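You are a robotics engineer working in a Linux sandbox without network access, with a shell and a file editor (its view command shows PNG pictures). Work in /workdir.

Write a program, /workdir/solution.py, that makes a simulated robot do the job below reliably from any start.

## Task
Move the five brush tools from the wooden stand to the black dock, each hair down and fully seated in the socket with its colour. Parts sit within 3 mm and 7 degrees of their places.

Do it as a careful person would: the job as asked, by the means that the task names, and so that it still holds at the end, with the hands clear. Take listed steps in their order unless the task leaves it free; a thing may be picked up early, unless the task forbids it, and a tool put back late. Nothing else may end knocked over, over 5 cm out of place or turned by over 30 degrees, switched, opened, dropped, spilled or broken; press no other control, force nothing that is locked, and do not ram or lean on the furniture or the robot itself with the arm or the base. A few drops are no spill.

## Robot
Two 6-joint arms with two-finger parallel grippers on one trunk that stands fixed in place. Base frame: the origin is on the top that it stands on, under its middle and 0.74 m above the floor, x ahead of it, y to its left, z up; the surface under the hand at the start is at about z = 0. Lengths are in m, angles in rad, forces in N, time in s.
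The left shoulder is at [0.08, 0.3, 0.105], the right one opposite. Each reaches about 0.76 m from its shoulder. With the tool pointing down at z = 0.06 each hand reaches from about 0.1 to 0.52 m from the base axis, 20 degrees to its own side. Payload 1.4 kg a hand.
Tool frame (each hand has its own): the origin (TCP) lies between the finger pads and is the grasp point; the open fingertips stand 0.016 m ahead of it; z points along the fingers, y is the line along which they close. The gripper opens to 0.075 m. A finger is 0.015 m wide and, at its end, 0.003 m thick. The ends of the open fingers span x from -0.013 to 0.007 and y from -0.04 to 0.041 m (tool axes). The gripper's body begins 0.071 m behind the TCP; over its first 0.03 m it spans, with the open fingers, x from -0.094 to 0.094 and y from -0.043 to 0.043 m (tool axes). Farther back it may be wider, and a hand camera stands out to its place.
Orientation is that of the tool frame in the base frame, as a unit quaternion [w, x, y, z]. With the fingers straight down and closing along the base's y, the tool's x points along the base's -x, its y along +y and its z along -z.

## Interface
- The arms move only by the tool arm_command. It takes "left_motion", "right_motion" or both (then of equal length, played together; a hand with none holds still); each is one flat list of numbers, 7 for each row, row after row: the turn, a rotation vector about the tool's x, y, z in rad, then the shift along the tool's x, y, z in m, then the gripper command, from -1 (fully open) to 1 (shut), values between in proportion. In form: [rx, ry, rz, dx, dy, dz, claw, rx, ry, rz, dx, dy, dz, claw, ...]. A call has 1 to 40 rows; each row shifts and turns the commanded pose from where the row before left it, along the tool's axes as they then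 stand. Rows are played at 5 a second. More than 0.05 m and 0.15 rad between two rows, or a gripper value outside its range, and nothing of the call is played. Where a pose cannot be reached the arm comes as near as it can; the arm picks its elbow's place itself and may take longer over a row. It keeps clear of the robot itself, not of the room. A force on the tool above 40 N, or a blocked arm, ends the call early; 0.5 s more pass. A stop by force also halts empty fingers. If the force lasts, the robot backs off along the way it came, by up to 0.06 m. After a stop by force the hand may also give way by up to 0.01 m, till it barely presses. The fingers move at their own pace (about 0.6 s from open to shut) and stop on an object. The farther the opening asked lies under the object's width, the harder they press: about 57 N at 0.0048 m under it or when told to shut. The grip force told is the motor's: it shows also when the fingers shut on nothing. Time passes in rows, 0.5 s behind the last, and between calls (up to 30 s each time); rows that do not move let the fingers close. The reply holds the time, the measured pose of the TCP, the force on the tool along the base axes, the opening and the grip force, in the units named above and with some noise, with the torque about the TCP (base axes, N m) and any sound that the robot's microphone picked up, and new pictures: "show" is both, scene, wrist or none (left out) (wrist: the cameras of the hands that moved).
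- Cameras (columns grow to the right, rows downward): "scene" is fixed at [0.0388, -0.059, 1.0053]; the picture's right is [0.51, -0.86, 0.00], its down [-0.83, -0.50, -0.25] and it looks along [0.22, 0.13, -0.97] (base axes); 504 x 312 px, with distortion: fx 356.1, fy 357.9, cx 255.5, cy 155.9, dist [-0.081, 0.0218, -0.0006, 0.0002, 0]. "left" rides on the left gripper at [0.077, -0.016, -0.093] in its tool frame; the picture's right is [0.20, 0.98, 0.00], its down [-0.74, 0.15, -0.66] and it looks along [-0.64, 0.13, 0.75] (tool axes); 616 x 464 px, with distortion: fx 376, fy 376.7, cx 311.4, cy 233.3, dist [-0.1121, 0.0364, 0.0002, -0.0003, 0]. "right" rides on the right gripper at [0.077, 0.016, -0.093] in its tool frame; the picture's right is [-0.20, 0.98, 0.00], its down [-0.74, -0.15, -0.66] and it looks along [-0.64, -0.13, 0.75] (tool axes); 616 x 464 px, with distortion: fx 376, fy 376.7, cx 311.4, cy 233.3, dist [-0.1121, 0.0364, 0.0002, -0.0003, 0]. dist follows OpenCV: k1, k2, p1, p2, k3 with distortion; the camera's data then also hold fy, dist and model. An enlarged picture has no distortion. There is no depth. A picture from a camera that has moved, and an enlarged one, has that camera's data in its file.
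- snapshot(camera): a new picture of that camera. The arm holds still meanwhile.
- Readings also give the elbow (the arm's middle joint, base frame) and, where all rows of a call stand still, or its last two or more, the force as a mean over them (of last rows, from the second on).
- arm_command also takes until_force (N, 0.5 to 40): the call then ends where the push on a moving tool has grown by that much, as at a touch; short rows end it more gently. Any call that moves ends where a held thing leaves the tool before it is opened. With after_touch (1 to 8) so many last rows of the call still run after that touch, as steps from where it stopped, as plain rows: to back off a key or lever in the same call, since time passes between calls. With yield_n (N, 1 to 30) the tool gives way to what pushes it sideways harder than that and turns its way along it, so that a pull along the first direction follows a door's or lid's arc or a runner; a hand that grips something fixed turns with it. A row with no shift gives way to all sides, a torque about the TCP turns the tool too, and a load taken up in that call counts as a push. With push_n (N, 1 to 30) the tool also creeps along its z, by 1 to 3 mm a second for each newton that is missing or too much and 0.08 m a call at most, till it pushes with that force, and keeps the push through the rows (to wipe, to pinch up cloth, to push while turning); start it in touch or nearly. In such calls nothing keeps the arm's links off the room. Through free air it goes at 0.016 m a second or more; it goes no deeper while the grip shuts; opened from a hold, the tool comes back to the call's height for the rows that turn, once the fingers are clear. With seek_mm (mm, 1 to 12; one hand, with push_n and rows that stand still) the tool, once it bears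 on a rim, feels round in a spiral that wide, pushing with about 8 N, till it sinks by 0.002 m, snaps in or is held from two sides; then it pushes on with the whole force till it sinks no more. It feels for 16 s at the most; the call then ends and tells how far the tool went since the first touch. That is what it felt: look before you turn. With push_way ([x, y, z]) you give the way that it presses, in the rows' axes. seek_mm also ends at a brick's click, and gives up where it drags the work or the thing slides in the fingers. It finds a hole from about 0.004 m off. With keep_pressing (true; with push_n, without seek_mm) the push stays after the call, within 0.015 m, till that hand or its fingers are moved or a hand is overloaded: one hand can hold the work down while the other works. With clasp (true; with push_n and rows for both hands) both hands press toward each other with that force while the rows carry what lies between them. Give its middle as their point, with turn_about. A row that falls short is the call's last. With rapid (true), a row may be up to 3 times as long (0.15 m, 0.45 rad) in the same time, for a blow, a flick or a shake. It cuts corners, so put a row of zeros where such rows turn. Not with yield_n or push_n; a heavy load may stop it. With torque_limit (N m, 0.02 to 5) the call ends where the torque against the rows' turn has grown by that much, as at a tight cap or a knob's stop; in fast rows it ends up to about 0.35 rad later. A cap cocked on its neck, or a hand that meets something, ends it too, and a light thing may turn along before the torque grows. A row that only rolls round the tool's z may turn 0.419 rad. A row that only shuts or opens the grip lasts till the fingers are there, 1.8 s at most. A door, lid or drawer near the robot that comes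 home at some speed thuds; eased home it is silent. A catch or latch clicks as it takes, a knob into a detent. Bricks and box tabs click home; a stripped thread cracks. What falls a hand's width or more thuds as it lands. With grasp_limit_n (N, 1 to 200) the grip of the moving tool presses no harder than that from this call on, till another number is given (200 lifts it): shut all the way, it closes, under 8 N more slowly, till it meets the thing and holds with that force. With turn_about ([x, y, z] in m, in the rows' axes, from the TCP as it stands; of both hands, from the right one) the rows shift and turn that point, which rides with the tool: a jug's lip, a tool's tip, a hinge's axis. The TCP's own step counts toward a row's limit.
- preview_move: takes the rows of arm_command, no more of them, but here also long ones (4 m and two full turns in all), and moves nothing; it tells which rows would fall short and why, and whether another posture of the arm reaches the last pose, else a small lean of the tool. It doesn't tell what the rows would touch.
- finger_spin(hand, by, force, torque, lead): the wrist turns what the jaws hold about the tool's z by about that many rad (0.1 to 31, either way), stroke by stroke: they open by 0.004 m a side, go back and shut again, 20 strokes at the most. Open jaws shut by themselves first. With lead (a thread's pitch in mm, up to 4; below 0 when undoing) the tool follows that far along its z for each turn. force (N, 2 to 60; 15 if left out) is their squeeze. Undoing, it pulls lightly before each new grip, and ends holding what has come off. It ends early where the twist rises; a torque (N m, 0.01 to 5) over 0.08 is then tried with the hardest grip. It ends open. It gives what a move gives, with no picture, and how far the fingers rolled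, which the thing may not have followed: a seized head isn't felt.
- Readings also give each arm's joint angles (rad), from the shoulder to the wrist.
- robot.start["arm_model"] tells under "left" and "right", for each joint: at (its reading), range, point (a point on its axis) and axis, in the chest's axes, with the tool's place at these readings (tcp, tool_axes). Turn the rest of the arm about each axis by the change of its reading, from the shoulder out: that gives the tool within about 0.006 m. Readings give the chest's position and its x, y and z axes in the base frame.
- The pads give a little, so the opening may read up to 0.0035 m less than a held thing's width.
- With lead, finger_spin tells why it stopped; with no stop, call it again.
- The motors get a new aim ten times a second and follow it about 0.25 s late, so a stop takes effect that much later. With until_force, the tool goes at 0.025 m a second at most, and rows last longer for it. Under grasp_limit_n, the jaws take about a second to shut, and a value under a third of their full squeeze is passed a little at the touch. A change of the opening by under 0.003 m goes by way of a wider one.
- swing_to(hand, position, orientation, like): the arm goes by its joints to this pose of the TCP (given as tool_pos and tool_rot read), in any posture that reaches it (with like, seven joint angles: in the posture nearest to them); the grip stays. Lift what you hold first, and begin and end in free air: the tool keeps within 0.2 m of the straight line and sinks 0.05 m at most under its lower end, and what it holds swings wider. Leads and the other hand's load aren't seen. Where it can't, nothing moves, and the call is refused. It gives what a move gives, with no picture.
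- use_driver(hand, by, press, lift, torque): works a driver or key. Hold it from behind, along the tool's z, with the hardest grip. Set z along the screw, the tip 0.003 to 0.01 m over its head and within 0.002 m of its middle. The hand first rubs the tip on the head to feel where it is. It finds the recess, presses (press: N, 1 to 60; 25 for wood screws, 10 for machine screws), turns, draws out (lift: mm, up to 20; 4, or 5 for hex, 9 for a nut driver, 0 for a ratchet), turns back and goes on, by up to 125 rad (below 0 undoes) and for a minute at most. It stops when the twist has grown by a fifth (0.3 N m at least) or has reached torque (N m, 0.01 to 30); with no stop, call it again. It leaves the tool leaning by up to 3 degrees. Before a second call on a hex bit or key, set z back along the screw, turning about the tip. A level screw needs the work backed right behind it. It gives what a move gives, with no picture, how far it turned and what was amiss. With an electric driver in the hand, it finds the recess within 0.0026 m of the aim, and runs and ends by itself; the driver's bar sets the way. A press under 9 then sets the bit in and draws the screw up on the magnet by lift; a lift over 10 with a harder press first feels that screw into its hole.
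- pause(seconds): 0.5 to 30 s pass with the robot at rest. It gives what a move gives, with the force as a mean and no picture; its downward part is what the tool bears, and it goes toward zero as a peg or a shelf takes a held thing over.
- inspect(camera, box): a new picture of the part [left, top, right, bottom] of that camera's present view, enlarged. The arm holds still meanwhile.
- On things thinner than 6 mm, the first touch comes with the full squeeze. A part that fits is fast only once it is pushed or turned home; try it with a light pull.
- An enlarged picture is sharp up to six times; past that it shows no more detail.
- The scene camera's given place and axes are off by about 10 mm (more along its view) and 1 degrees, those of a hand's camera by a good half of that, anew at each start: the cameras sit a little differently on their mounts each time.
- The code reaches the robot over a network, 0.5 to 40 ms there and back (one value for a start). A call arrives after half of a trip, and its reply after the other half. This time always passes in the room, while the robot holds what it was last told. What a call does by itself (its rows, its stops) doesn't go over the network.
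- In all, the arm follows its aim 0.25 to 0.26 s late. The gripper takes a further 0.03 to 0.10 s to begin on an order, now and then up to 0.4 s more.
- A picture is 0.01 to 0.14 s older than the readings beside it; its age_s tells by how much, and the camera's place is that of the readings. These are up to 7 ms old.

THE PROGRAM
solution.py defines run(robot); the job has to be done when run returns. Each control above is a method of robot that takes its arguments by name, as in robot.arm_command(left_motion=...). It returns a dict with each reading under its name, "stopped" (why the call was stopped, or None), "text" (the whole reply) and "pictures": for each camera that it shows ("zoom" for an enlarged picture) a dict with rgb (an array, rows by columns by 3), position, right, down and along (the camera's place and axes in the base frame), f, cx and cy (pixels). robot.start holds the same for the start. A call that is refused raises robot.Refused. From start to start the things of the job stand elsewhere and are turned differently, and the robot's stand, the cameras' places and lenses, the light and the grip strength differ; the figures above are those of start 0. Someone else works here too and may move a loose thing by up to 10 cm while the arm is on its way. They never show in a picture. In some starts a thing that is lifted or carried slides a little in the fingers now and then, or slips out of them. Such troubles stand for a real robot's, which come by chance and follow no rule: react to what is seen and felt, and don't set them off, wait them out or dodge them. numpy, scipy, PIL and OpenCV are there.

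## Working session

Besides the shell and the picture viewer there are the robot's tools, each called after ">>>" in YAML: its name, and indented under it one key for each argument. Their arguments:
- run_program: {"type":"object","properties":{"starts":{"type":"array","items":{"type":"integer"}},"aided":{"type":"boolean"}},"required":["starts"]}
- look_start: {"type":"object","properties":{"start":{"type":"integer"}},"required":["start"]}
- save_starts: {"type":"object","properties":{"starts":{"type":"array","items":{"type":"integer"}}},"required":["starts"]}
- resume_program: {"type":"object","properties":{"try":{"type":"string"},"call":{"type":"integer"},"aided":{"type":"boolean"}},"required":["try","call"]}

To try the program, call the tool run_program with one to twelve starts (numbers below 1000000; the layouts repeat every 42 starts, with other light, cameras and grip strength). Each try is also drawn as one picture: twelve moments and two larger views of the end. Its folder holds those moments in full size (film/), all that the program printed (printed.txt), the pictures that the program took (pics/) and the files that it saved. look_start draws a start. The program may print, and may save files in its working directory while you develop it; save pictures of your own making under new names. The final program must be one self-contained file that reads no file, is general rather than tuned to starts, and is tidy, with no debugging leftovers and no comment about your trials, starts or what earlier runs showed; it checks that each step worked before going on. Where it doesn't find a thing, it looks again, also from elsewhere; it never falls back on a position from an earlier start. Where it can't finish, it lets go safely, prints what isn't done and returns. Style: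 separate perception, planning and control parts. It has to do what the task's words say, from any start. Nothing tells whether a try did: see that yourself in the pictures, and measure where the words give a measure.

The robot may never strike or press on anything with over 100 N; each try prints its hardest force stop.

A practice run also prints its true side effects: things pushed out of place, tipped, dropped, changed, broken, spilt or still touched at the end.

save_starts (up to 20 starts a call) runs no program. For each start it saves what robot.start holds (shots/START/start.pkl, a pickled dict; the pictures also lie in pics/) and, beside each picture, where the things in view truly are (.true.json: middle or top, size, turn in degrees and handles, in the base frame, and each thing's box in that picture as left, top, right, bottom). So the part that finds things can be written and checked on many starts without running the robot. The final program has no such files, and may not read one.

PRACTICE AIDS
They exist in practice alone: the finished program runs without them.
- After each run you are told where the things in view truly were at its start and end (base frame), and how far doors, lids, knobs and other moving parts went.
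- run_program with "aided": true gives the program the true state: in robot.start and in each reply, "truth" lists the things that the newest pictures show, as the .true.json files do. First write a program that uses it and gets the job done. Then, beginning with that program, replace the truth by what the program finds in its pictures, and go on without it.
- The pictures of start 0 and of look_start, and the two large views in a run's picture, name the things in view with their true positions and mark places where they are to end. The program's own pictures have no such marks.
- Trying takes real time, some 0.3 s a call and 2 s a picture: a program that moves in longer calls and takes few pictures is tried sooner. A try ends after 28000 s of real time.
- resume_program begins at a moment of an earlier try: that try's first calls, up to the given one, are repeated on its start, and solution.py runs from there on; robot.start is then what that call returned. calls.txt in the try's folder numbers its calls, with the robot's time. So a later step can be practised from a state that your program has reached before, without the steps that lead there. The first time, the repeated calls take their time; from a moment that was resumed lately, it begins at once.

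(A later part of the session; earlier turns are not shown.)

```bash
cd /workdir/src; cat e_world.py f_planning.py f_rescue.py
```

```text
# ---------------------------------------------------------------- perception: what is known of the world

Seat = namedtuple("Seat", "fixture index yaw")


class World:
    """Where the stand, the dock and the brushes are.

    A Kalman filter over all sightings estimates the two fixtures' places (x, y, yaw) together with
    the errors of the arms' readings.
    """

    PARTS = {"left": slice(0, 12), "right": slice(12, 24), "stand": slice(24, 27), "dock": slice(27, 30)}
    ARM_SPREAD = [0.012, 0.015, 0.015, 0.05, 0.03, 0.04, 0.006, 0.012, 0.002, 0.012, 0.003, 0.004]
    PLACE_SPREAD = [0.03, 0.03, 0.1]
    PLAY = covariance_of(0.007, 0.007, 0.007, 0.0016, 0.0016, 0.0016)  # what the arms' errors leave unexplained
    CREEP = covariance_of(0.0005, 0.0005, 0.003)  # how far the loose stand may shift between two sightings
    SURPRISE = 25

    def __init__(self, kinematics):
        self.kinematics = kinematics
        self.covariance = covariance_of(*self.ARM_SPREAD * 2, *self.PLACE_SPREAD * 2)
        self.state = np.zeros(len(self.covariance))
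        self.labels = ["paint"] * len(COLOURS)
        self.seats = {}
        self.loose = {}  # the poses, as far as they are known, of brushes that lie about
        self.found = set()

    def pose(self, fixture, state=None):
        x, y, yaw = (self.state if state is None else state)[self.PARTS[fixture]]
        return upright((x, y, TOP), yaw)

    def seat_pose(self, seat):
        return self.pose(seat.fixture) @ upright(OPENINGS[seat.fixture][seat.index], seat.yaw)

    def goal(self, colour):
        return Seat("dock", self.labels.index(colour), 0.0)

    def is_home(self, colour):
        return colour in self.seats and self.seats[colour][:2] == self.goal(colour)[:2]

    def colours_in(self, fixture):
        return [colour for colour, seat in self.seats.items() if seat.fixture == fixture]

    def shape(self, fixture, without=None):
        """The fixture with the brushes in it, in its own frame."""
        shape = stand_shape() if fixture == "stand" else dock_shape(self.labels)
        for colour, seat in self.seats.items():
            if seat.fixture == fixture and colour != without:
                shape += block_shape(colour).placed(upright(OPENINGS[fixture][seat.index], seat.yaw))
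        for opening in OPENINGS[fixture] if fixture == "stand" and fixture not in self.found else ():
            shape += unknown_block_shape().placed(frame(place=opening))
        return shape

    def boxes(self, fixture, without=None):
        """What of a fixture and its brushes may hide other things."""
        boxes = self.shape(fixture, without).boxes if fixture in self.found else []
        return [box.placed(self.pose(fixture)) for box in boxes]

    def loose_boxes(self, without=None):
        return [box.placed(pose) for colour, pose in self.loose.items() if colour != without
                for box in brush_shape(colour).boxes]

    def robot_boxes(self):
        """The robot's pole, and its arms' feet and shoulders."""
        boxes = [Box(None, (0.1, 0.1, 1.2), (0, 0, 0))]
        for x, y, _ in (kinematics.base for kinematics in self.kinematics.values()):
            boxes += [Box(None, (0.1, 0.1, 0.4), (x, y, 0)), Box(None, (0.095, 0.235, 0.11), (x, y, 0))]
        return boxes

    def solids(self):
        """The fixtures as if they were solid, and the brushes in them."""
        boxes = [Box(None, (*size, TOP), (0, 0, -TOP / 2), pose=self.pose(fixture))
                 for fixture, size in (("stand", STAND), ("dock", DOCK))]
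        return boxes + [self.room_of(seat) for seat in self.seats.values()]

    def room_of(self, seat):
        """What a brush takes up above its seat."""
        return Box(None, (*BLOCK[:2], KNOB_TOP), (0, 0, KNOB_TOP / 2), pose=self.seat_pose(seat))

    def label_boxes(self, colour):
        socket = self.seat_pose(self.goal(colour))
        return [Box(None, (*LABEL, DOCK_PLATE), (0, side * (DOCK[1] - LABEL[1]) / 2, -DOCK_PLATE / 2), pose=socket)
                for side in (-1, 1)]

    def put(self, fixture, pose):
        """Forgets where the fixture was and takes it to be near this pose."""
        part = self.PARTS[fixture]
        self.found.add(fixture)
        self.state[part] = pose[0, 3], pose[1, 3], yaw_of(pose)
        self.covariance[part, :] = self.covariance[:, part] = 0
        self.covariance[part, part] = covariance_of(*self.PLACE_SPREAD)

    def tool_from(self, side, joints, fixture, state):
        """The pose of a tool in a fixture's frame."""
        return inverse(self.pose(fixture, state)) @ self.kinematics[side].true_pose(joints, state[self.PARTS[side]])

    def slopes(self, *sighting):
        tool = self.tool_from(*sighting, self.state)
        trials = self.state + 1e-5 * np.eye(len(self.state))
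        return np.array([offset(tool, self.tool_from(*sighting, trial)) for trial in trials]).T / 1e-5

    def doubt(self, *sighting):
        """The covariance, in tool axes, of where an arm at its joint readings should see a fixture."""
        slopes = self.slopes(*sighting)
        return slopes @ self.covariance @ slopes.T + self.PLAY

    def take_in(self, side, joints, fixture, seen):
        """Learns from the fixture's pose as seen in tool axes. Returns the tool's pose that this tells."""
        sighting, loose = (side, joints, fixture), self.PARTS["stand"]
        error = offset(self.tool_from(*sighting, self.state), inverse(seen))
        if fixture == "stand" and error @ np.linalg.solve(self.doubt(*sighting), error) > self.SURPRISE:
            self.put("stand", self.kinematics[side].true_pose(joints) @ seen)
            error = offset(self.tool_from(*sighting, self.state), inverse(seen))
        slopes = self.slopes(*sighting)
        gain = self.covariance @ slopes.T @ np.linalg.inv(self.doubt(*sighting))
        self.state += gain @ error
        self.covariance -= gain @ slopes @ self.covariance
        self.covariance[loose, loose] += self.CREEP
        for arm, kinematics in self.kinematics.items():
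            kinematics.calibrate(self.state[self.PARTS[arm]].copy())
        return self.pose(fixture) @ inverse(seen)
# ---------------------------------------------------------------- planning: which hand moves which brush

GRIP_HEIGHT = 0.022
GRIP_ROOM = 0.006
TILTS = np.radians(np.arange(10, 61, 5))
HOVER = BRUSH_DROP + 0.012
ENTRY = TENON[2] + 0.005
HIDDEN_COST = 0.6

Move = namedtuple("Move", "colour side grip target")


def grip_pose(quarter, tilt):
    """The tool in a brush's frame. Even quarters close across the block's short side."""
    return hand_pose((0, 0, GRIP_HEIGHT), quarter * math.pi / 2, tilt)


def tilt_of(grip):
    """How far a grip leans; above zero the hand's camera goes down toward the hair."""
    return math.atan2(-grip[2, 0], -grip[2, 2])


def can_seat(grip):
    """Whether a grip is on the block and lets the hand's camera see the whole brush."""
    return grip[2, 3] > 0 and -0.2 < tilt_of(grip) < 1.25


def grip_across(grip):
    return int(abs(grip[0, 1]) > abs(grip[1, 1]))


def grip_width(across):
    return BLOCK[1 - across]


def centred(load):
    """A brush's pose in tool axes once the pads have squared it up between them."""
    normal = load[:3, np.abs(load[1, :2]).argmax()]
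    load = turned(load, np.cross(normal * np.sign(normal[1]), (0, 1, 0)), np.zeros(3))
    return shifted(load, (0, -load[1, 3], 0))


def over_seat(kinematics, seat_pose, grip, height, margin=0.02, most_lean=0.2):
    """The tool's pose for a brush at some height over a seat, or None if that is out of reach.

    The brush may lean about the place where it passes the opening: a little, and more once its tenon is out.
    """
    pivot = seat_pose[:3, 3] + (0, 0, max(height - BRUSH_DROP, -0.004))
    most = np.interp(height, (ENTRY, ENTRY + 0.03), (0.05, most_lean))
    return kinematics.within_reach(raised(seat_pose, height) @ grip, pivot, margin, most)


class Planner:
    """Finds the cheapest moves that bring all seated brushes home.

    A brush that no single grip can bring to its socket is set down on the way, in a free hole or
    socket, and gripped anew there by either hand.
    """

    def __init__(self, world, mounts, barred):
        self.world, self.mounts, self.barred = world, mounts, barred
        self.colours = list(world.seats)
        self.grips = list(itertools.product(mounts, range(4), TILTS))
        self.hands = {(side, across): hand_spheres(mounts[side], grip_width(across) + 2 * GRIP_ROOM)
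                      for side in mounts for across in (0, 1)}
        self.goals = [world.goal(colour) for colour in self.colours]
        self.seats = list(world.seats.values()) + [Seat("dock", index, 0.0) for index in range(5)]
        self.seats += [Seat("stand", index, yaw) for index in range(5) for yaw in np.radians(np.arange(0, 180, 15))]
        self.taken = list(world.seats.values()) + self.goals
        self.blocks = [world.room_of(seat) for seat in self.taken]
        self.fixed = [box.placed(world.pose(name))
                      for name, shape in (("stand", stand_shape()), ("dock", dock_shape(COLOURS))) for box in shape.boxes]
        self.fixed += [TABLE, *world.robot_boxes()]
        self.loose = world.loose_boxes()
        table = np.array([[self.stance(seat, side, grip_pose(quarter, tilt)) for side, quarter, tilt in self.grips]
                          for seat in self.seats])
        self.costs, self.hindered, self.hidden = table[..., 0], table[..., 1].astype(int), table[..., 2].astype(int)
        self.known = {}

    def stance(self, seat, side, grip, least_margin=0.05):
        """What a grip at a seat costs, and as bits which taken seats would be in the hand's way and in its view."""
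        kinematics, pose, across = self.world.kinematics[side], self.world.seat_pose(seat), grip_across(grip)
        margin = min(kinematics.margin(raised(pose, height) @ grip) for height in (ENTRY, 0))
        if margin < least_margin or over_seat(kinematics, pose, grip, HOVER, least_margin, 0.1) is None:
            return np.inf, 0, 0
        middles, radii = self.hands[side, across]
        middles = moved(pose @ grip, middles)
        if any((box.distance(middles) < radii).any() for box in self.fixed):
            return np.inf, 0, 0
        hindered = sum(1 << bit for bit, (other, box) in enumerate(zip(self.taken, self.blocks))
                       if other[:2] == seat[:2] or (box.distance(middles) < radii).any())
        sight = np.linspace(middles[0], moved(pose, grip[:3, 3]), 8)
        hidden = sum(1 << bit for bit, box in enumerate(self.blocks) if box.distance(sight).min() < 0)
        tilt = tilt_of(grip)
        cost = 0.7 * max(0.0, tilt - 0.4) ** 2 + 0.1 * abs(tilt - 0.35) + 2.0 * max(0.0, 0.16 - margin)
        cost += 2.0 * any((box.distance(middles) < radii).any() for box in self.loose)
        return cost + 0.5 * self.barred.count((seat[:2], side, across)), hindered, hidden

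    def refuge(self, colour, side, grip, least_margin):
        """The cost of the best free seat for a brush that is held with this grip, and that seat or None."""
        options, present = [(np.inf, None)], (1 << len(self.colours)) - 1
        for seat, turn in itertools.product(self.seats[len(self.colours):], (0, math.pi)) if can_seat(grip) else ():
            seat = seat._replace(yaw=seat.yaw + turn)
            cost, hindered, hidden = self.stance(seat, side, grip, least_margin)
            if not hindered & present:
                detour = (seat[:2] != self.world.goal(colour)[:2]) + 0.3 * (seat.fixture == "dock")
                options.append((cost + detour + HIDDEN_COST * bool(hidden & present), seat))
        return min(options, key=lambda option: option[0])

    def route(self, brush, done):
        """Cost and first move of one brush's way home, when the brushes in done are home already."""
        count = len(self.colours)
        present = sum(1 << (other + count * (other in done)) for other in range(count) if other != brush)
        costs = np.where(self.hindered & present, np.inf, self.costs + HIDDEN_COST * (self.hidden & present > 0))
        costs = costs.reshape(len(self.seats), -1, 2, 2, len(TILTS))
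        halves, costs = costs.argmin(axis=2), costs.min(axis=2)
        both = (costs[:, None] + costs[None]).reshape(len(self.seats), len(self.seats), -1)
        steps = 1 + both.min(axis=2)
        goal = count + self.goals[brush].index
        rest = np.where(np.arange(len(self.seats)) == goal, 0.0, np.inf)
        for _ in range(2):
            rest[count:] = np.minimum(rest, (steps + rest).min(axis=1))[count:]
        target = (steps[brush] + rest).argmin()
        arm, across, tilt = np.unravel_index(both[brush, target].argmin(), costs.shape[1:])
        quarter, last = (2 * halves[seat, arm, across, tilt] + across for seat in (brush, target))
        seat = self.seats[target]
        move = Move(self.colours[brush], self.grips[arm * 4 * len(TILTS)][0], grip_pose(quarter, TILTS[tilt]),
                    seat._replace(yaw=wrapped(seat.yaw + (last - quarter) * math.pi / 2)))
        return steps[brush, target] + rest[target], move

    def best(self, done):
        """Cost and first move of the best order for the rest. Leaving a brush out costs much."""
        if done not in self.known:
            options = [(20.0 * (len(self.colours) - len(done)), None)]
            for brush in set(range(len(self.colours))) - done:
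                cost, move = self.route(brush, done)
                if cost < np.inf:
                    options.append((cost + self.best(done | {brush})[0], move))
            self.known[done] = min(options, key=lambda option: option[0])
        return self.known[done]

    def next_move(self):
        return self.best(frozenset(index for index, colour in enumerate(self.colours) if self.world.is_home(colour)))[1]
# ---------------------------------------------------------------- planning: brushes that lie about

APPROACH = 0.08
FERRULE = np.array([0, 0, -0.031])
SPINE = np.linspace((0, 0, -BRUSH_DROP), (0, 0, KNOB_TOP), 12)
DETOUR_COST = 2.5
CLEAR_TO = 0.36  # the table is free of other things than the fixtures up to this x

# A way to take hold of a loose brush: the tool in the brush's frame, and the width between the pads.
Hold = namedtuple("Hold", "kind grip width cost")


def loose_holds():
    """Holds on the block, which may be shallow or a little out of square, and on the ferrule from any side."""
    for heading, tilt in itertools.product(np.radians(np.arange(0, 360, 15)), np.radians(np.arange(-130, 131, 10))):
        askew = abs(wrapped(heading, math.pi / 2))
        if askew < 0.3:
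            width = np.abs([math.sin(heading), math.cos(heading)]) @ BLOCK[:2]
            for kind, back, cost in (("deep", 0.009, 0.0), ("shallow", 0.017, 0.6)):
                yield Hold(kind, backed(hand_pose(BLOCK_MIDDLE, heading, tilt), back), width, cost + 2 * askew)
        if abs(math.cos(tilt)) < 0.6:
            grip = backed(hand_pose(FERRULE, heading, tilt), 0.008)
            finger = moved(grip, np.linspace(*finger_corners(1, SHAFT)[:2], 12))
            if all(box.distance(finger).min() > 0.005 for box in head_shape("any").boxes):
                yield Hold("ferrule", grip, SHAFT, 0.7)


def lying_poses(slope):
    """A brush that rests on the table with its middle over the origin, on each of its sides and turned all ways."""
    for quarter, yaw in itertools.product(range(4), np.radians(np.arange(0, 360, 30))):
        rot = Rotation.from_euler("zyz", (quarter * math.pi / 2, math.pi / 2 - slope, yaw)).as_matrix()
        x, y, _ = -rot @ SPINE.mean(axis=0)
        yield frame(rot, (x, y, max(BLOCK[quarter % 2] / 2, SHAFT / 2 + BRUSH_DROP * math.sin(slope))))


class Rescue:
    """Plans how a loose brush gets into a seat: at once, or after it is laid down where it is easier to take."""

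    def __init__(self, planner, colour):
        self.planner, self.world, self.colour = planner, planner.world, colour
        self.solids, self.robot = self.world.solids() + self.world.loose_boxes(colour), self.world.robot_boxes()
        self.holds = list(itertools.product(planner.mounts, loose_holds()))
        self.seating = [(side, hold) for side, hold in self.holds if hold.cost < 0.01 and can_seat(hold.grip)]
        self.hands, self.refuges = {}, {}

    def access(self, side, brush, hold):
        """What it costs to bring the open hand around a brush and away again."""
        kinematics, tool = self.world.kinematics[side], brush @ hold.grip
        if tool[2, 2] > -0.5 or tool[1, 3] * np.sign(kinematics.base[1]) < -0.2:
            return np.inf
        way = [backed(tool, share * APPROACH) for share in (0, 0.5, 1)]
        margin = min(kinematics.margin(pose) for pose in way)
        if margin < 0.04:
            return np.inf
        if (side, hold.width) not in self.hands:
            self.hands[side, hold.width] = hand_spheres(self.planner.mounts[side], hold.width + 2 * GRIP_ROOM)
        middles, radii = self.hands[side, hold.width]
        middles = np.array([[*moved(pose, middles), kinematics.lean_motor(pose)] for pose in way])
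        radii = np.append(radii, 0.05)
        room = min((box.distance(middles) - radii).min() for box in self.solids)
        if room < -0.005 or any((box.distance(middles) < radii).any() for box in (TABLE, *self.robot)):
            return np.inf
        beyond = (middles[..., 0] + radii - 0.35 * middles[..., 2]).max() - max(CLEAR_TO, brush[0, 3])
        cost = 2.0 * max(0.0, 0.16 - margin) + 2.0 * ramp(room, 0.012, -0.005) ** 2 + 30 * max(0.0, beyond)
        return cost + hold.cost + (1 + tool[2, 2]) + self.planner.barred.count((self.colour, side, hold.kind))

    def direct(self, brush):
        """Cost, side and hold of the best way to take a brush and seat it with that same hold."""
        options = [(np.inf, None, None)]
        for index, (side, hold) in enumerate(self.seating):
            cost = self.access(side, brush, hold)
            if cost < np.inf:
                if index not in self.refuges:
                    self.refuges[index] = self.planner.refuge(self.colour, side, hold.grip, 0.06)[0]
                options.append((cost + self.refuges[index], side, hold))
        return min(options, key=lambda option: option[0])

    def take(self, brush):
        """The side and the hold to take a loose brush with; both are None if no hand can get at it."""
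        options = [(DETOUR_COST + self.access(side, brush, hold), side, hold) for side, hold in self.holds]
        return min([self.direct(brush), *options], key=lambda option: option[0])[1:]

    def is_clear(self, brush):
        return all(box.distance(moved(brush, SPINE)).min() > 0.04 for box in self.solids + self.robot)

    def clearing(self, side, hold):
        """The pose in which to lay a held brush on the open table so that it is best taken again, or None."""
        places = list(itertools.product(np.linspace(0.1, 0.3, 6), np.linspace(-0.4, 0.36, 20)))
        for slope in (0.0, 0.4, 0.8):
            lying = [shifted(brush, (x, y, 0)) for brush in lying_poses(slope) for x, y in places]
            costs = [(self.access(side, brush, hold), brush) for brush in lying]
            options = [(cost + min(10.0, self.direct(brush)[0]), brush) for cost, brush in costs
                       if cost < np.inf and self.is_clear(brush)]
            if options:
                return min(options, key=lambda option: option[0])[1]
        return None

    def way_out(self, brush, hold):
        """The shift along its own shaft that draws a brush out of a hole or out from under a fixture."""
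        way = brush[:3, 2] * (-1 if hold.kind == "ferrule" else 1)
        way[2] = max(way[2], 0.02)
        for distance in np.arange(0, 0.085, 0.01):
            if all(box.distance(moved(brush, SPINE) + distance * way).min() > 0 for box in self.solids[:2]):
                break
        return distance * way
```

```bash
cd /workdir/src; cat g_paths.py h_arm.py
```

```text
# ---------------------------------------------------------------- planning: ways through the air

CLEAR_HEIGHT = TOP + KNOB_TOP + 0.022
POLE_ROOM = 0.05
SHOULDER_ROOM = 0.06  # for the hand's camera, from the arm's upright axis
FINGERTIPS = np.array([0, 0, 0.016])


def straight(start, end, step=0.02, turn=0.08):
    """Poses along the straight way from start to end, without start."""
    distance, angle = gap(start, end)
    count = max(1, math.ceil(distance / step), math.ceil(angle / turn))
    change = offset(start, end)
    return [nudged(start, change * (index + 1) / count) for index in range(count)]


def by_joints(kinematics, start, end):
    """Poses from start to end with all joints turning evenly, close enough together to be rows."""
    one, other = kinematics.solve(start), kinematics.solve(end)
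    for count in itertools.count(1):
        poses = [start, *(kinematics.pose_at(one + (other - one) * index / count) for index in range(1, count)), end]
        if all(np.less(gap(*pair), (0.04, 0.13)).all() for pair in zip(poses, poses[1:])):
            return poses[1:]


def evasion(kinematics, pose, middles, radii):
    """The shift that takes the hand's spheres over all things, and away from the robot's pole and its own shoulder."""
    x, y, z = moved(pose, middles).T
    up = (CLEAR_HEIGHT - 0.008 + radii - z).max()
    ahead = (POLE_ROOM - 0.4 * np.abs(y) + radii - x).max()
    out = SHOULDER_ROOM - math.dist((x[0], y[0]), kinematics.base[:2])
    return np.maximum((ahead, 0, up), 0) + max(out, 0) * rotation([0, 0, kinematics.bearing(pose[:3, 3])])[:, 0]


def air_way(kinematics, start, end, tip, middles, radii):
    """Tool poses that take the tip up, straight across and down, as far as that keeps the spheres clear.

    The tip and the spheres' middles are points in tool axes; the first sphere is the camera.
    """
    ends = [moved(pose, tip) for pose in (start, end)]
    joints = [kinematics.joints_for(pose) for pose in (start, end)]
    count = max(1, math.ceil(np.linalg.norm(ends[1] - ends[0]) / 0.036), math.ceil(gap(start, end)[1] / 0.12))
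    way = []
    for share in np.linspace(0, 1, count + 1):
        point = ends[0] + share * (ends[1] - ends[0])
        between = kinematics.true_pose(joints[0] + share * (joints[1] - joints[0]))
        rot = rotation([0, 0, kinematics.bearing(point) - kinematics.bearing(moved(between, tip))]) @ between[:3, :3]
        point[2] = max(point[2], CLEAR_HEIGHT)
        point += evasion(kinematics, frame(rot, point - rot @ tip), middles, radii)
        for _ in range(4):
            pose = kinematics.within_reach(frame(rot, point - rot @ tip), point, 0.03, 1.0)
            if pose is None:
                pose = between
                break
            shift = evasion(kinematics, pose, middles, radii)
            if np.linalg.norm(shift) < 0.002:
                break
            point += shift
        way.append(pose)
    return way + [end]


def before_seat(kinematics, seat_pose, grip, height, neighbours=()):
    """A pose above a seat and, if reach and neighbours allow, so far back that the hand's camera has it in view."""
    tool = seat_pose @ grip
    height = max(height, CLEAR_HEIGHT + 0.005 - moved(tool, LEFT_MOUNT[:3, 3])[2])
    for distance in (0.055, 0.04, 0.025, 0.01):
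        spot = shifted(seat_pose, -distance * heading_of(tool))
        pose = over_seat(kinematics, spot, grip, height)
        if pose is not None and all(box.distance(raised(spot, 0.03)[:3, 3]) > 0.02 for box in neighbours):
            return pose
    return over_seat(kinematics, seat_pose, grip, height)


def park_pose(kinematics):
    """A pose beside the arm's own base, clear of the work."""
    bearing = 0.75 * np.sign(kinematics.base[1])
    x, y = kinematics.base[:2] + 0.19 * np.array([math.cos(bearing), math.sin(bearing)])
    return hand_pose((x, y, 0.25), bearing, 0.45)


def viewpoints(kinematics, view, points, tip, others):
    """Tool poses from which the hand's camera sees the points well: the best, then the best from other sides.

    view is a picture of that camera in tool axes; others are boxes that may hide the points.
    """
    middle, room = points.mean(axis=0), 0.17
    low, high = kinematics.low + room, kinematics.high - room
    yaw = kinematics.zero[0] + kinematics.signs[0] * kinematics.bearing(middle)
    low[:5] = yaw - 1.0, low[1], 1.0, high[3] - 0.5, kinematics.zero[4] - 0.65
    high[[0, 1, 4]] = yaw + 1.0, 0.5, kinematics.zero[4] + 0.65
    joints = np.random.default_rng(0).uniform(low, high, (120000, 6))
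    poses = kinematics.true_pose(joints)
    tips, cameras, wrists = poses @ np.r_[tip, 1], poses @ view.pose, poses @ np.r_[kinematics.wrist_in_tool, 1]
    yaws = kinematics.signs[0] * (joints[:, 0] - kinematics.zero[0])
    ahead = (wrists[:, 0] - kinematics.base[0]) * np.cos(yaws) + (wrists[:, 1] - kinematics.base[1]) * np.sin(yaws)
    usable = (np.minimum(tips[:, 2], cameras[:, 2, 3]) > CLEAR_HEIGHT + 0.025) & (cameras[:, 2, 2] < -0.4)
    usable &= (ahead > 0.08) & (kinematics.wrist_room(*wrists[:, :2].T) > 0.04)
    for x, y in (tips[:, :2].T, cameras[:, :2, 3].T):
        usable &= (0.08 < x) & (x < np.clip(middle[0] + 0.03, 0.28, CLEAR_TO)) & (np.hypot(x, y) > 0.15)
    if not usable.any():
        return
    poses, eyes = poses[usable][:30000], cameras[usable][:30000, None, :3, 3]
    free = cv2.distanceTransform(np.pad(1 - view.hidden[1:-1, 1:-1], 1), cv2.DIST_L2, 3)
    framed = ramp(sampled(free, view.project((points - poses[:, None, :3, 3]) @ poses[:, :3, :3])), 0, 40)
    for box in others:
        framed *= box.entry(eyes, points) > 1
    rays = points - eyes
    lengths = np.linalg.norm(rays, axis=2)
    scores = (framed * ramp(-rays[..., 2] / lengths, -0.2, 0.85) * ramp(lengths, 1.6, 0.28)).mean(axis=1)
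    while scores.any():
        pose = poses[scores.argmax()]
        yield pose
        scores[(poses[:, :3, :3] * pose[:3, :3]).sum(axis=(1, 2)) > 1 + 2 * math.cos(0.9)] = 0


def half_table(kinematics):
    """Points all over the part of the table that lies before an arm, at the fixtures' height."""
    side = np.sign(kinematics.base[1])
    return np.array([(x, side * y, TOP) for x in np.linspace(0.12, 0.46, 8) for y in np.linspace(-0.08, 0.42, 11)])


def fixture_points(fixture, pose):
    length, width = STAND if fixture == "stand" else DOCK
    return moved(pose, [(x * length, y * width, 0.015) for x in np.linspace(-0.5, 0.5, 5) for y in (-0.5, 0, 0.5)])


def looks_around(place, half):
    """The points of a square around a place, once with each choice of viewpoint."""
    steps = np.linspace(-half, half, 4)
    points = np.array([(place[0] + x, place[1] + y, place[2]) for x in steps for y in steps])
    return [(points, choice) for choice in range(3)]


def looks_over_table(place):
    """Looks that cover the table, beginning at a place and going outward."""
    middles = sorted(itertools.product((0.17, 0.42), (-0.36, -0.12, 0.12, 0.36), (0.02,)),
                     key=lambda middle: math.dist(middle, place))
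    wide = [look for middle in middles for look in looks_around(middle, 0.11)]
    return looks_around((*place[:2], 0.02), 0.06) + sorted(wide, key=lambda look: look[1])
# ---------------------------------------------------------------- control: one arm

TOUCH = 15.0  # the force at which a gentle move ends


class Setback(Exception):
    """A step did not work out, so the world has to be looked at and planned for anew."""


class Slip(Setback):
    """A brush has left the fingers at some place."""

    def __init__(self, colour, place):
        super().__init__(f"the {colour} brush has slipped out of the fingers")
        self.colour, self.place = colour, place


class Arm:
    """Moves one arm. Its methods take and give true poses, as far as the cameras have told them."""

    def __init__(self, robot, side):
        self.robot, self.side, self.reply = robot, side, robot.start
        self.kinematics = Kinematics(robot.start["arm_model"][side], np.array(robot.start["chest position"]))
        self.mount, self.mount_share = MOUNTS[side], 0.0
        self.command, self.claw = self.read_pose, -1.0
        self.correction = np.eye(4)
        self.colour = self.load = None  # the brush in the hand, and its pose in tool axes
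        self.span = 0.0  # the opening with which it was taken
        self.parked = False

    def reading(self, name):
        return self.reply[f"{self.side}_{name}"]

    @property
    def read_pose(self):
        w, x, y, z = self.reading("tool_rot")
        return frame(Rotation.from_quat([x, y, z, w]).as_matrix(), self.reading("tool_pos"))

    @property
    def joints(self):
        return self.kinematics.solve(self.read_pose)

    @property
    def pose(self):
        return self.correction @ self.kinematics.true_pose(self.joints)

    @property
    def opening(self):
        return self.reading("opening")

    @property
    def tip(self):
        """The point of the hand or its brush that reaches farthest down, in tool axes."""
        return FINGERTIPS if self.load is None else moved(self.load, (0, 0, -BRUSH_DROP))

    def spheres(self):
        """Middles (tool axes) and radii of spheres that cover the hand and the head of its brush."""
        middles, radii = hand_spheres(self.mount, max(self.opening, FULL_OPENING * (1 - self.claw) / 2))
        if self.load is None:
            return middles, radii
        return np.vstack([middles, moved(self.load, BLOCK_MIDDLE)]), np.append(radii, 0.03)

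    def aim(self, pose):
        """The command that brings the tool to a true pose."""
        pose = None if pose is None else inverse(self.correction) @ pose
        if pose is None or self.kinematics.margin(pose) < -0.01:
            raise Setback("a pose is out of reach")
        return self.kinematics.pose_at(self.kinematics.joints_for(pose))

    def send(self, commands, **options):
        """Plays up to 40 commands as rows. Returns why the arm stopped early, or None."""
        rows = []
        for command in commands:
            rows += [*map(float, offset(self.command, command)), self.claw]
            self.command = command
        try:
            self.reply = self.robot.arm_command(**{f"{self.side}_motion": rows}, **options)
        except self.robot.Refused as refusal:
            return str(refusal)
        return self.reply["stopped"] or ("the arm cannot go that way" if "out of reach" in self.reply["text"] else None)

    def lags(self, distance, angle):
        return np.greater(gap(self.command, self.read_pose), (distance, angle)).any()

    def play(self, commands, **options):
        """Plays the commands, and eases off if something holds the arm up. Returns why it stopped early, or None."""
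        self.parked, stopped = False, None
        while commands and not stopped:
            stopped, commands = self.send(commands[:40], **options), commands[40:]
            if not stopped and self.lags(0.02, 0.13):
                self.send(straight(self.command, self.read_pose)[:40])
                stopped = "the arm is held up"
        if stopped:
            self.command = self.read_pose
        if self.load is not None and self.opening < 0.75 * self.span:
            slip = Slip(self.colour, self.pose[:3, 3])
            self.let_go(self.span)
            raise slip
        return stopped

    def follow(self, poses, **options):
        commands = [self.command]
        for pose in poses:
            commands += by_joints(self.kinematics, commands[-1], self.aim(pose))
        stopped = self.play(commands[1:], **options)
        if stopped:
            raise Setback(stopped)

    def travel(self, pose):
        """Goes to the pose over the tops of all things."""
        start, self.correction = self.pose, np.eye(4)
        self.aim(pose)
        self.follow(air_way(self.kinematics, start, pose, self.tip, *self.spheres()))
        if self.lags(0.008, 0.05):
            self.command = self.read_pose

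    def rise(self, height):
        """Goes straight up until the brush in the hand, or one that it might hold, is so high over the fixtures."""
        brush = frame(place=self.pose[:3, 3] - (0, 0, GRIP_HEIGHT)) if self.load is None else self.pose @ self.load
        grip, now = inverse(brush) @ self.pose, brush[2, 3] - TOP
        if now < height - 0.002:
            heights = np.linspace(now, height, 3 + int((height - now) / 0.015))[1:]
            poses = (over_seat(self.kinematics, raised(brush, -now), grip, step, 0.0) for step in heights)
            self.follow(itertools.takewhile(lambda pose: pose is not None, poses))

    def settle(self, pose, point=(0, 0, 0), tolerance=0.0007):
        """Works off what friction leaves between the tool and the pose, judged at a point in tool axes."""
        aim = self.aim(pose)
        for _ in range(5):
            miss = (moved(self.pose, point) - moved(pose, point)) * (1, 1, 0.5)
            if np.linalg.norm(miss) < tolerance and gap(self.pose, pose)[1] < 0.015 or self.lags(0.011, 0.08):
                return
            if self.play(straight(self.command, nudged(self.command, 0.7 * offset(self.read_pose, aim)))):
                return

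    def approach(self, pose, tolerance):
        """Goes gently straight to the pose and makes sure that it has got there."""
        self.aim(pose)
        if not self.play([self.aim(step) for step in straight(self.pose, pose)], until_force=TOUCH):
            self.settle(pose, tolerance=tolerance)
        if self.lags(0.007, 0.05):
            self.play(straight(self.command, self.read_pose))
        if gap(self.pose, pose)[0] > 0.006:
            raise Setback("something is in the hand's way")

    def set_opening(self, opening):
        """Sets the opening for the moves to come."""
        self.claw = float(np.clip(1 - 2 * opening / FULL_OPENING, -1, 1))

    def work_fingers(self, opening):
        self.set_opening(opening)
        self.play([self.command] * 3)

    def take_hold(self, colour, brush, least, most):
        """Shuts the fingers on a brush that should be at least and at most so wide between them."""
        self.work_fingers(0)
        if not least - 0.004 < self.opening < most + 0.002:
            self.work_fingers(max(most, self.opening) + 2 * GRIP_ROOM)
            raise Setback(f"the {colour} brush is not in the fingers")
        load = inverse(self.pose) @ brush
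        self.colour, self.load, self.span = colour, centred(load) if least > SHAFT else load, self.opening

    def let_go(self, opening):
        """Stops pressing on whatever the hand touches and opens the fingers."""
        self.colour = self.load = None
        self.play([self.read_pose])
        self.work_fingers(opening)

    def park(self):
        if not self.parked:
            self.travel(park_pose(self.kinematics))
            self.parked = True

    def view(self):
        """A picture in tool axes that tells what the fingers and their brush hide."""
        view = hand_picture(self.robot.start["pictures"][self.side], np.eye(4), self.mount, self.opening)
        for box in () if self.load is None else brush_shape(self.colour).placed(self.load).boxes:
            view.hide(box.corners())
        return view

    def picture(self):
        data = self.robot.snapshot(camera=self.side)["pictures"][self.side]
        if self.opening > FULL_OPENING - 0.002 and self.mount_share < 0.93:
            fit = locate_mount(data, MOUNTS[self.side], self.opening)
            if fit.share > self.mount_share:
                self.mount, self.mount_share = fit.pose, fit.share
        return hand_picture(data, self.pose, self.mount, self.opening)
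```

```bash
cd /workdir/src; cat i_lookout.py j_job.py
```

```text
# ---------------------------------------------------------------- control: looking

OTHER = {"left": "right", "right": "left", "stand": "dock", "dock": "stand"}
LEAST_SCORE = 0.2
SURE_FIXTURE = 0.56
SURE_BLOCK = 0.4
LEAST_EDGES = 40
LIKELY_LOOSE = 0.94
SURE_LOOSE = 1.02
MOST_EXAMINED = 12


class Lookout:
    """Points the hands' cameras at things and keeps the world up to date."""

    def __init__(self, arms, world):
        self.arms, self.world = arms, world
        self.unsure = {"dock", "stand"}

    def take(self, side):
        """The arm of that side, with the other one out of its way."""
        self.arms[OTHER[side]].park()
        return self.arms[side]

    def missing(self):
        held = [arm.colour for arm in self.arms.values()]
        return [colour for colour in COLOURS if colour not in self.world.seats and colour not in held]

    def look_at(self, side, points, choice, others=()):
        """A picture of the points from the best viewpoint, or from one of the next best; None if there is none."""
        arm = self.arms[side]
        pose = next(itertools.islice(viewpoints(arm.kinematics, arm.view(), points, arm.tip, others), choice, None), None)
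        if pose is None:
            return None
        if arm.load is None:
            arm.set_opening(FULL_OPENING)
        self.take(side).travel(pose)
        return arm.picture()

    def obstacles(self, arm, fixture):
        """What may hide parts of a fixture from a hand's camera."""
        held = [] if arm.load is None else brush_shape(arm.colour).placed(arm.pose @ arm.load).boxes
        return held + self.world.boxes(OTHER[fixture]) + self.world.loose_boxes()

    def take_in(self, arm, picture, fixture, fit):
        """Updates the world and the arm's pose by a sighting, and moves the picture's camera to match."""
        tool = self.world.take_in(arm.side, arm.joints, fixture, inverse(arm.pose) @ fit.pose)
        arm.correction = tool @ inverse(arm.pose) @ arm.correction
        picture.pose = tool @ arm.mount

    def sight(self, arm, fixture):
        """Looks at a fixture whose place is about known, and at the brush in the hand."""
        picture, world = arm.picture(), self.world
        if arm.load is not None:
            brush = locate_held(picture, arm.colour, arm.pose, arm.pose @ arm.load, world.boxes(fixture))
            arm.load = inverse(arm.pose) @ brush
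        shape, guess, others = world.shape(fixture), world.pose(fixture), self.obstacles(arm, fixture)
        if len(expected_edges(picture, shape.placed(guess), others).points) < LEAST_EDGES:
            return picture
        fit = locate_fixture(picture, shape, guess, others, world.doubt(arm.side, arm.joints, fixture), arm.pose)
        if not is_sure(fit, SURE_FIXTURE):
            self.unsure.add(fixture)
            raise Setback(f"the {fixture} is not where it was")
        self.take_in(arm, picture, fixture, fit)
        return picture

    def sight_block(self, arm, colour, doubt=SEATED):
        """The pose of a brush that the hand is close to and that should be in its seat."""
        world, seat = self.world, self.world.seats[colour]
        picture = self.sight(arm, seat.fixture)
        fit = locate_block(picture, colour, world.seat_pose(seat), world.boxes(seat.fixture, colour), doubt)
        if not is_sure(fit, SURE_BLOCK):
            self.unsure.add(seat.fixture)
            raise Setback(f"the {colour} brush is not where it was")
        if seat.fixture == "stand":
            world.seats[colour] = seat._replace(yaw=yaw_of(inverse(world.pose("stand")) @ fit.pose))
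        return fit.pose

    def search(self, picture, fixture):
        """Where on the table a picture shows the fixture, or None."""
        if picture is None:
            return None
        if fixture in self.world.found:
            yaws = yaw_of(self.world.pose(fixture)) + np.radians(np.arange(-80, 80, 2))
        else:
            yaws = np.radians(np.arange(-180, 180 if fixture == "stand" else 0, 2))
        score, pose = search_table(picture, self.world.shape(fixture), yaws)
        return pose if score > LEAST_SCORE else None

    def clues(self, fixture):
        """Places where the fixture may be: where it was, then where views over the whole table show it."""
        sides = ["left", "right"]
        if fixture in self.world.found:
            yield self.world.pose(fixture)
        elif OTHER[fixture] in self.world.found and self.world.pose(OTHER[fixture])[1, 3] > 0:
            sides.reverse()
        for choice, side in itertools.product(range(3), sides):
            pose = self.search(self.look_at(side, half_table(self.arms[side].kinematics), choice), fixture)
            if pose is not None:
                yield pose

    def survey(self, fixture):
        """Finds a fixture and the brushes in it. A brush that shows from no side counts as missing."""
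        world = self.world
        colours = world.colours_in(fixture) + self.missing()
        expected = set(colours if fixture == "stand" else world.colours_in(fixture))
        for guess in self.clues(fixture):
            readings = []
            for choice in range(3):
                side = "left" if guess[1, 3] > 0 else "right"
                picture = self.look_at(side, fixture_points(fixture, guess), choice)
                guess = self.search(picture, fixture)
                if guess is None:
                    break
                blocks = self.read(self.arms[side], picture, fixture, guess, colours)
                readings += [] if blocks is None else [blocks]
                if readings and expected <= set().union(*readings):
                    break
            if readings:
                world.seats = {colour: seat for colour, seat in world.seats.items() if seat.fixture != fixture}
                world.seats.update({colour: Seat(fixture, *place) for blocks in readings for colour, place in blocks.items()})
                world.loose = {colour: pose for colour, pose in world.loose.items() if colour not in world.seats}
                self.unsure.discard(fixture)
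                return
        raise Setback(f"the {fixture} is not to be found")

    def read(self, arm, picture, fixture, guess, colours):
        """Takes in the fixture that a picture shows near the guess. Returns its brushes, or None if it is unclear."""
        world, others = self.world, self.obstacles(arm, fixture)
        pose, labels = locate_fixture(picture, world.shape(fixture), guess, others).pose, world.labels
        if fixture == "dock" and fixture not in world.found:
            labels = read_labels(picture, pose, others)
            if labels is None:
                return None
        bare = stand_shape() if fixture == "stand" else dock_shape(labels)
        fit, blocks = read_fixture(picture, fixture, bare, pose, colours, others)
        if not is_sure(fit, SURE_FIXTURE):
            return None
        world.labels = labels
        if fixture not in world.found:
            world.put(fixture, fit.pose)
        self.take_in(arm, picture, fixture, fit)
        return blocks

    def patches(self, colour, points, choice):
        """Looks at the points, and gives the score, brush pose and patch of all that may be the brush, best first."""
        others = self.world.boxes("stand") + self.world.boxes("dock")
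        picture = self.look_at("left" if points[:, 1].mean() > 0 else "right", points, choice, others)
        patches = [] if picture is None else patches_in(picture, colour, self.world.label_boxes(colour), others)
        return sorted(((*fit_brush([patch]), patch) for patch in patches), key=lambda option: -option[0])

    def examine(self, colour, first, place):
        """The pose of the brush that a patch belongs to, told by looks from other sides; None if it is no brush."""
        patches, score, pose = [first], 0.0, None
        for look in looks_around(place, 0.04):
            patches += [patch for own, _, patch in self.patches(colour, *look) if own > 0.85 and may_be_one([*patches, patch])][:1]
            if len(patches) > 1:
                score, pose = fit_brush(patches)
            if len(patches) > 2 and score > SURE_LOOSE:
                break
        return pose if score > (SURE_LOOSE if len(patches) < 3 else LIKELY_LOOSE) else None

    def find_loose(self, colour):
        """Searches the table for a brush, beginning where it was last. Returns whether it was found."""
        start, examined = self.world.loose.get(colour, self.world.pose("stand"))[:3, 3], []
        for look in looks_over_table(start):
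            for score, guess, patch in self.patches(colour, *look):
                place = moved(guess, HEAD_MIDDLE)
                if score > LIKELY_LOOSE and len(examined) < MOST_EXAMINED and all(patch.miss(old) > 0.025 for old in examined):
                    examined.append(place)
                    pose = self.examine(colour, patch, place)
                    if pose is not None:
                        self.world.loose[colour] = pose
                        return True
        return False

    def sight_loose(self, arm, colour, guess):
        """The pose of a loose brush that the hand is close to."""
        fit = locate_loose(arm.picture(), colour, guess, self.world.boxes("stand") + self.world.boxes("dock"))
        if not is_sure(fit, SURE_BLOCK):
            raise Setback(f"the {colour} brush does not lie where it seemed to")
        return fit.pose
# ---------------------------------------------------------------- control: the job

MOST_STEPS = 60
MOST_SETBACKS = 10  # in a row
MOST_EFFORTS = 10  # to recover one brush


class Job:
    """Takes the brushes one by one to their sockets, planning anew after every move and every setback."""

    def __init__(self, robot):
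        self.arms = {side: Arm(robot, side) for side in MOUNTS}
        self.world = World({side: arm.kinematics for side, arm in self.arms.items()})
        self.lookout = Lookout(self.arms, self.world)
        self.barred, self.stance = [], None
        self.efforts = dict.fromkeys(COLOURS, 0)
        self.checked = False

    def planner(self):
        return Planner(self.world, {side: arm.mount for side, arm in self.arms.items()}, self.barred)

    def grasp(self, arm, colour, block, grip):
        """Lowers the open fingers around a block and shuts them on it."""
        width = grip_width(grip_across(grip))
        arm.approach(over_seat(arm.kinematics, block, grip, 0.0, 0.0), 0.001)
        arm.take_hold(colour, block, width, width)
        del self.world.seats[colour]

    def pick(self, arm, colour, grip):
        seat = self.world.seats[colour]
        self.stance = seat[:2], arm.side, grip_across(grip)
        arm.set_opening(grip_width(grip_across(grip)) + 2 * GRIP_ROOM)
        arm.travel(before_seat(arm.kinematics, self.world.seat_pose(seat), grip, 0.06))
        block = self.lookout.sight_block(arm, colour)
        height = min(0.08, arm.pose[2, 3] - TOP - GRIP_HEIGHT)
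        above, around = (over_seat(arm.kinematics, block, grip, step, 0.0) for step in (height, 0.025))
        arm.follow([above])
        arm.approach(around, 0.002)
        self.grasp(arm, colour, self.lookout.sight_block(arm, colour), grip)
        arm.rise(HOVER)

    def over(self, arm, seat, height):
        return over_seat(arm.kinematics, self.world.seat_pose(seat), inverse(arm.load), height, 0.01)

    def thread(self, arm, seat):
        """Brings the brush's hair and shaft down through the opening."""
        neighbours = self.world.boxes(seat.fixture)
        arm.travel(before_seat(arm.kinematics, self.world.seat_pose(seat), inverse(arm.load), HOVER + 0.004, neighbours))
        self.lookout.sight(arm, seat.fixture)
        arm.aim(self.over(arm, seat, ENTRY))
        pose = self.over(arm, seat, HOVER - 0.003)
        arm.follow([pose])
        arm.settle(pose, arm.tip, 0.0015)
        arm.follow([self.over(arm, seat, height) for height in (0.06, 0.045, 0.03, ENTRY)], until_force=TOUCH)

    def push_home(self, arm, seat):
        """Lowers the tenon into the opening. Where it meets the rim, it tries a little ahead and behind."""
        for shift in (0, 0, 0.0025, -0.0025):
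            self.lookout.sight(arm, seat.fixture)
            pose = self.over(arm, seat, ENTRY)
            arm.aim(pose)
            arm.settle(shifted(pose, shift * heading_of(pose)), moved(arm.load, (0, 0, -TENON[2])))
            arm.play(straight(arm.command, raised(arm.command, -ENTRY - 0.002), 0.004), until_force=TOUCH)
            if (arm.pose @ arm.load)[2, 3] - TOP < 0.002:
                return
            arm.rise(ENTRY + 0.002)
        raise Setback(f"the {arm.colour} brush does not go in")

    def place(self, arm, seat):
        """Seats the brush, lets go and looks at it; if it stands askew, it is gripped and seated again."""
        colour = arm.colour
        self.stance = seat[:2], arm.side, grip_across(inverse(arm.load))
        self.thread(arm, seat)
        for _ in range(3):
            self.push_home(arm, seat)
            grip, self.world.seats[colour] = inverse(arm.load), seat
            arm.let_go(arm.opening + 2 * GRIP_ROOM)
            arm.rise(0.03)
            block = self.lookout.sight_block(arm, colour, ASKEW)
            if block[2, 3] - TOP < 0.002 and lean_of(block) < 0.06:
                return
            self.grasp(arm, colour, block, grip)
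            arm.rise(ENTRY + 0.002)
        raise Setback(f"the {colour} brush does not stay seated")

    def gather(self, arm, colour, hold, way_out):
        """Picks up a brush that lies about."""
        self.stance, brush = (colour, arm.side, hold.kind), self.world.loose[colour]
        arm.set_opening(hold.width + 2 * GRIP_ROOM)
        arm.travel(backed(brush @ hold.grip, APPROACH))
        for distance in (0.035, 0.0):
            brush = self.lookout.sight_loose(arm, colour, brush)
            arm.approach(backed(brush @ hold.grip, distance), 0.0015)
        arm.take_hold(colour, brush, SHAFT if hold.kind == "ferrule" else grip_width(grip_across(hold.grip)), hold.width)
        del self.world.loose[colour]
        arm.follow(straight(arm.pose, shifted(arm.pose, way_out)), until_force=TOUCH)
        arm.rise(HOVER)

    def recover(self, colour, planner):
        """Searches for a brush that is in no seat and picks it up, if a hand can get at it."""
        rescue = Rescue(planner, colour)
        side, hold = rescue.take(self.world.loose[colour]) if self.lookout.find_loose(colour) else (None, None)
        self.efforts[colour] += 1 if hold else MOST_EFFORTS / 2
        if hold:
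            self.checked = False
            self.gather(self.lookout.take(side), colour, hold, rescue.way_out(self.world.loose[colour], hold))

    def lay_down(self, arm, planner):
        """Lays the brush in the hand on a clear part of the table."""
        brush = Rescue(planner, arm.colour).clearing(arm.side, Hold("as held", inverse(arm.load), arm.opening, 0.0))
        if brush is None:
            raise Setback(f"there is no room for the {arm.colour} brush")
        pose = raised(brush @ inverse(arm.load), 0.025)
        arm.travel(pose)
        arm.settle(pose, tolerance=0.002)
        arm.play(straight(arm.command, raised(arm.command, -0.028), 0.005), until_force=TOUCH)
        self.world.loose[arm.colour] = brush
        arm.let_go(arm.opening + 3 * GRIP_ROOM)
        arm.rise(0.06)

    def set_down(self, arm, planner):
        """Puts the brush in the hand into the best seat that its grip allows, else on the table."""
        seat = planner.refuge(arm.colour, arm.side, inverse(arm.load), -0.01)[1]
        if seat is None:
            self.lay_down(arm, planner)
        else:
            self.place(arm, seat)

    def step(self):
        """Does what is next to do. Returns False if nothing is left that can be done."""
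        for fixture in sorted(self.lookout.unsure, reverse=True):
            self.lookout.survey(fixture)
        planner = self.planner()
        holding = [side for side, arm in self.arms.items() if arm.load is not None]
        lost = [colour for colour in self.lookout.missing() if self.efforts[colour] < MOST_EFFORTS]
        fallen = [colour for colour in lost if colour in self.world.loose and self.efforts[colour] < MOST_EFFORTS / 2]
        if holding:
            self.set_down(self.lookout.take(holding[0]), planner)
        elif fallen:
            self.recover(fallen[0], planner)
        elif move := planner.next_move():
            self.checked, arm = False, self.lookout.take(move.side)
            self.pick(arm, move.colour, move.grip)
            self.place(arm, move.target)
        elif not self.checked:
            self.checked = True
            self.lookout.unsure.update(("dock", "stand") if self.lookout.missing() else ("dock",))
        elif lost:
            self.recover(lost[0], planner)
        else:
            return False
        return True

    def take_back(self, setback):
        """Notes a setback and takes the hands up and out of whatever they are at."""
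        print(f"Trying again: {setback}")
        self.barred.append(self.stance)
        if isinstance(setback, Slip):
            self.world.loose[setback.colour] = frame(place=(*setback.place[:2], 0))
            self.lookout.unsure.update(("dock", "stand"))
        for arm in self.arms.values():
            with contextlib.suppress(Setback):
                arm.rise(0.06 if arm.load is None else HOVER)

    def finish(self):
        """Empties the hands, takes them clear and tells how far the job got."""
        for side, arm in self.arms.items():
            with contextlib.suppress(Setback):
                if arm.load is not None:
                    self.lay_down(self.lookout.take(side), self.planner())
        for arm in self.arms.values():
            with contextlib.suppress(Setback):
                arm.park()
        left = [colour for colour in COLOURS if not self.world.is_home(colour)]
        print(f"Not in the dock: {', '.join(left)}" if left else "All five brushes are seated in their sockets.")

    def work(self):
        setbacks = 0
        for _ in range(MOST_STEPS):
            try:
                if setbacks == MOST_SETBACKS or not self.step():
                    break
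                setbacks = 0
            except Setback as setback:
                setbacks += 1
                self.take_back(setback)
        self.finish()


def run(robot):
    Job(robot).work()
```

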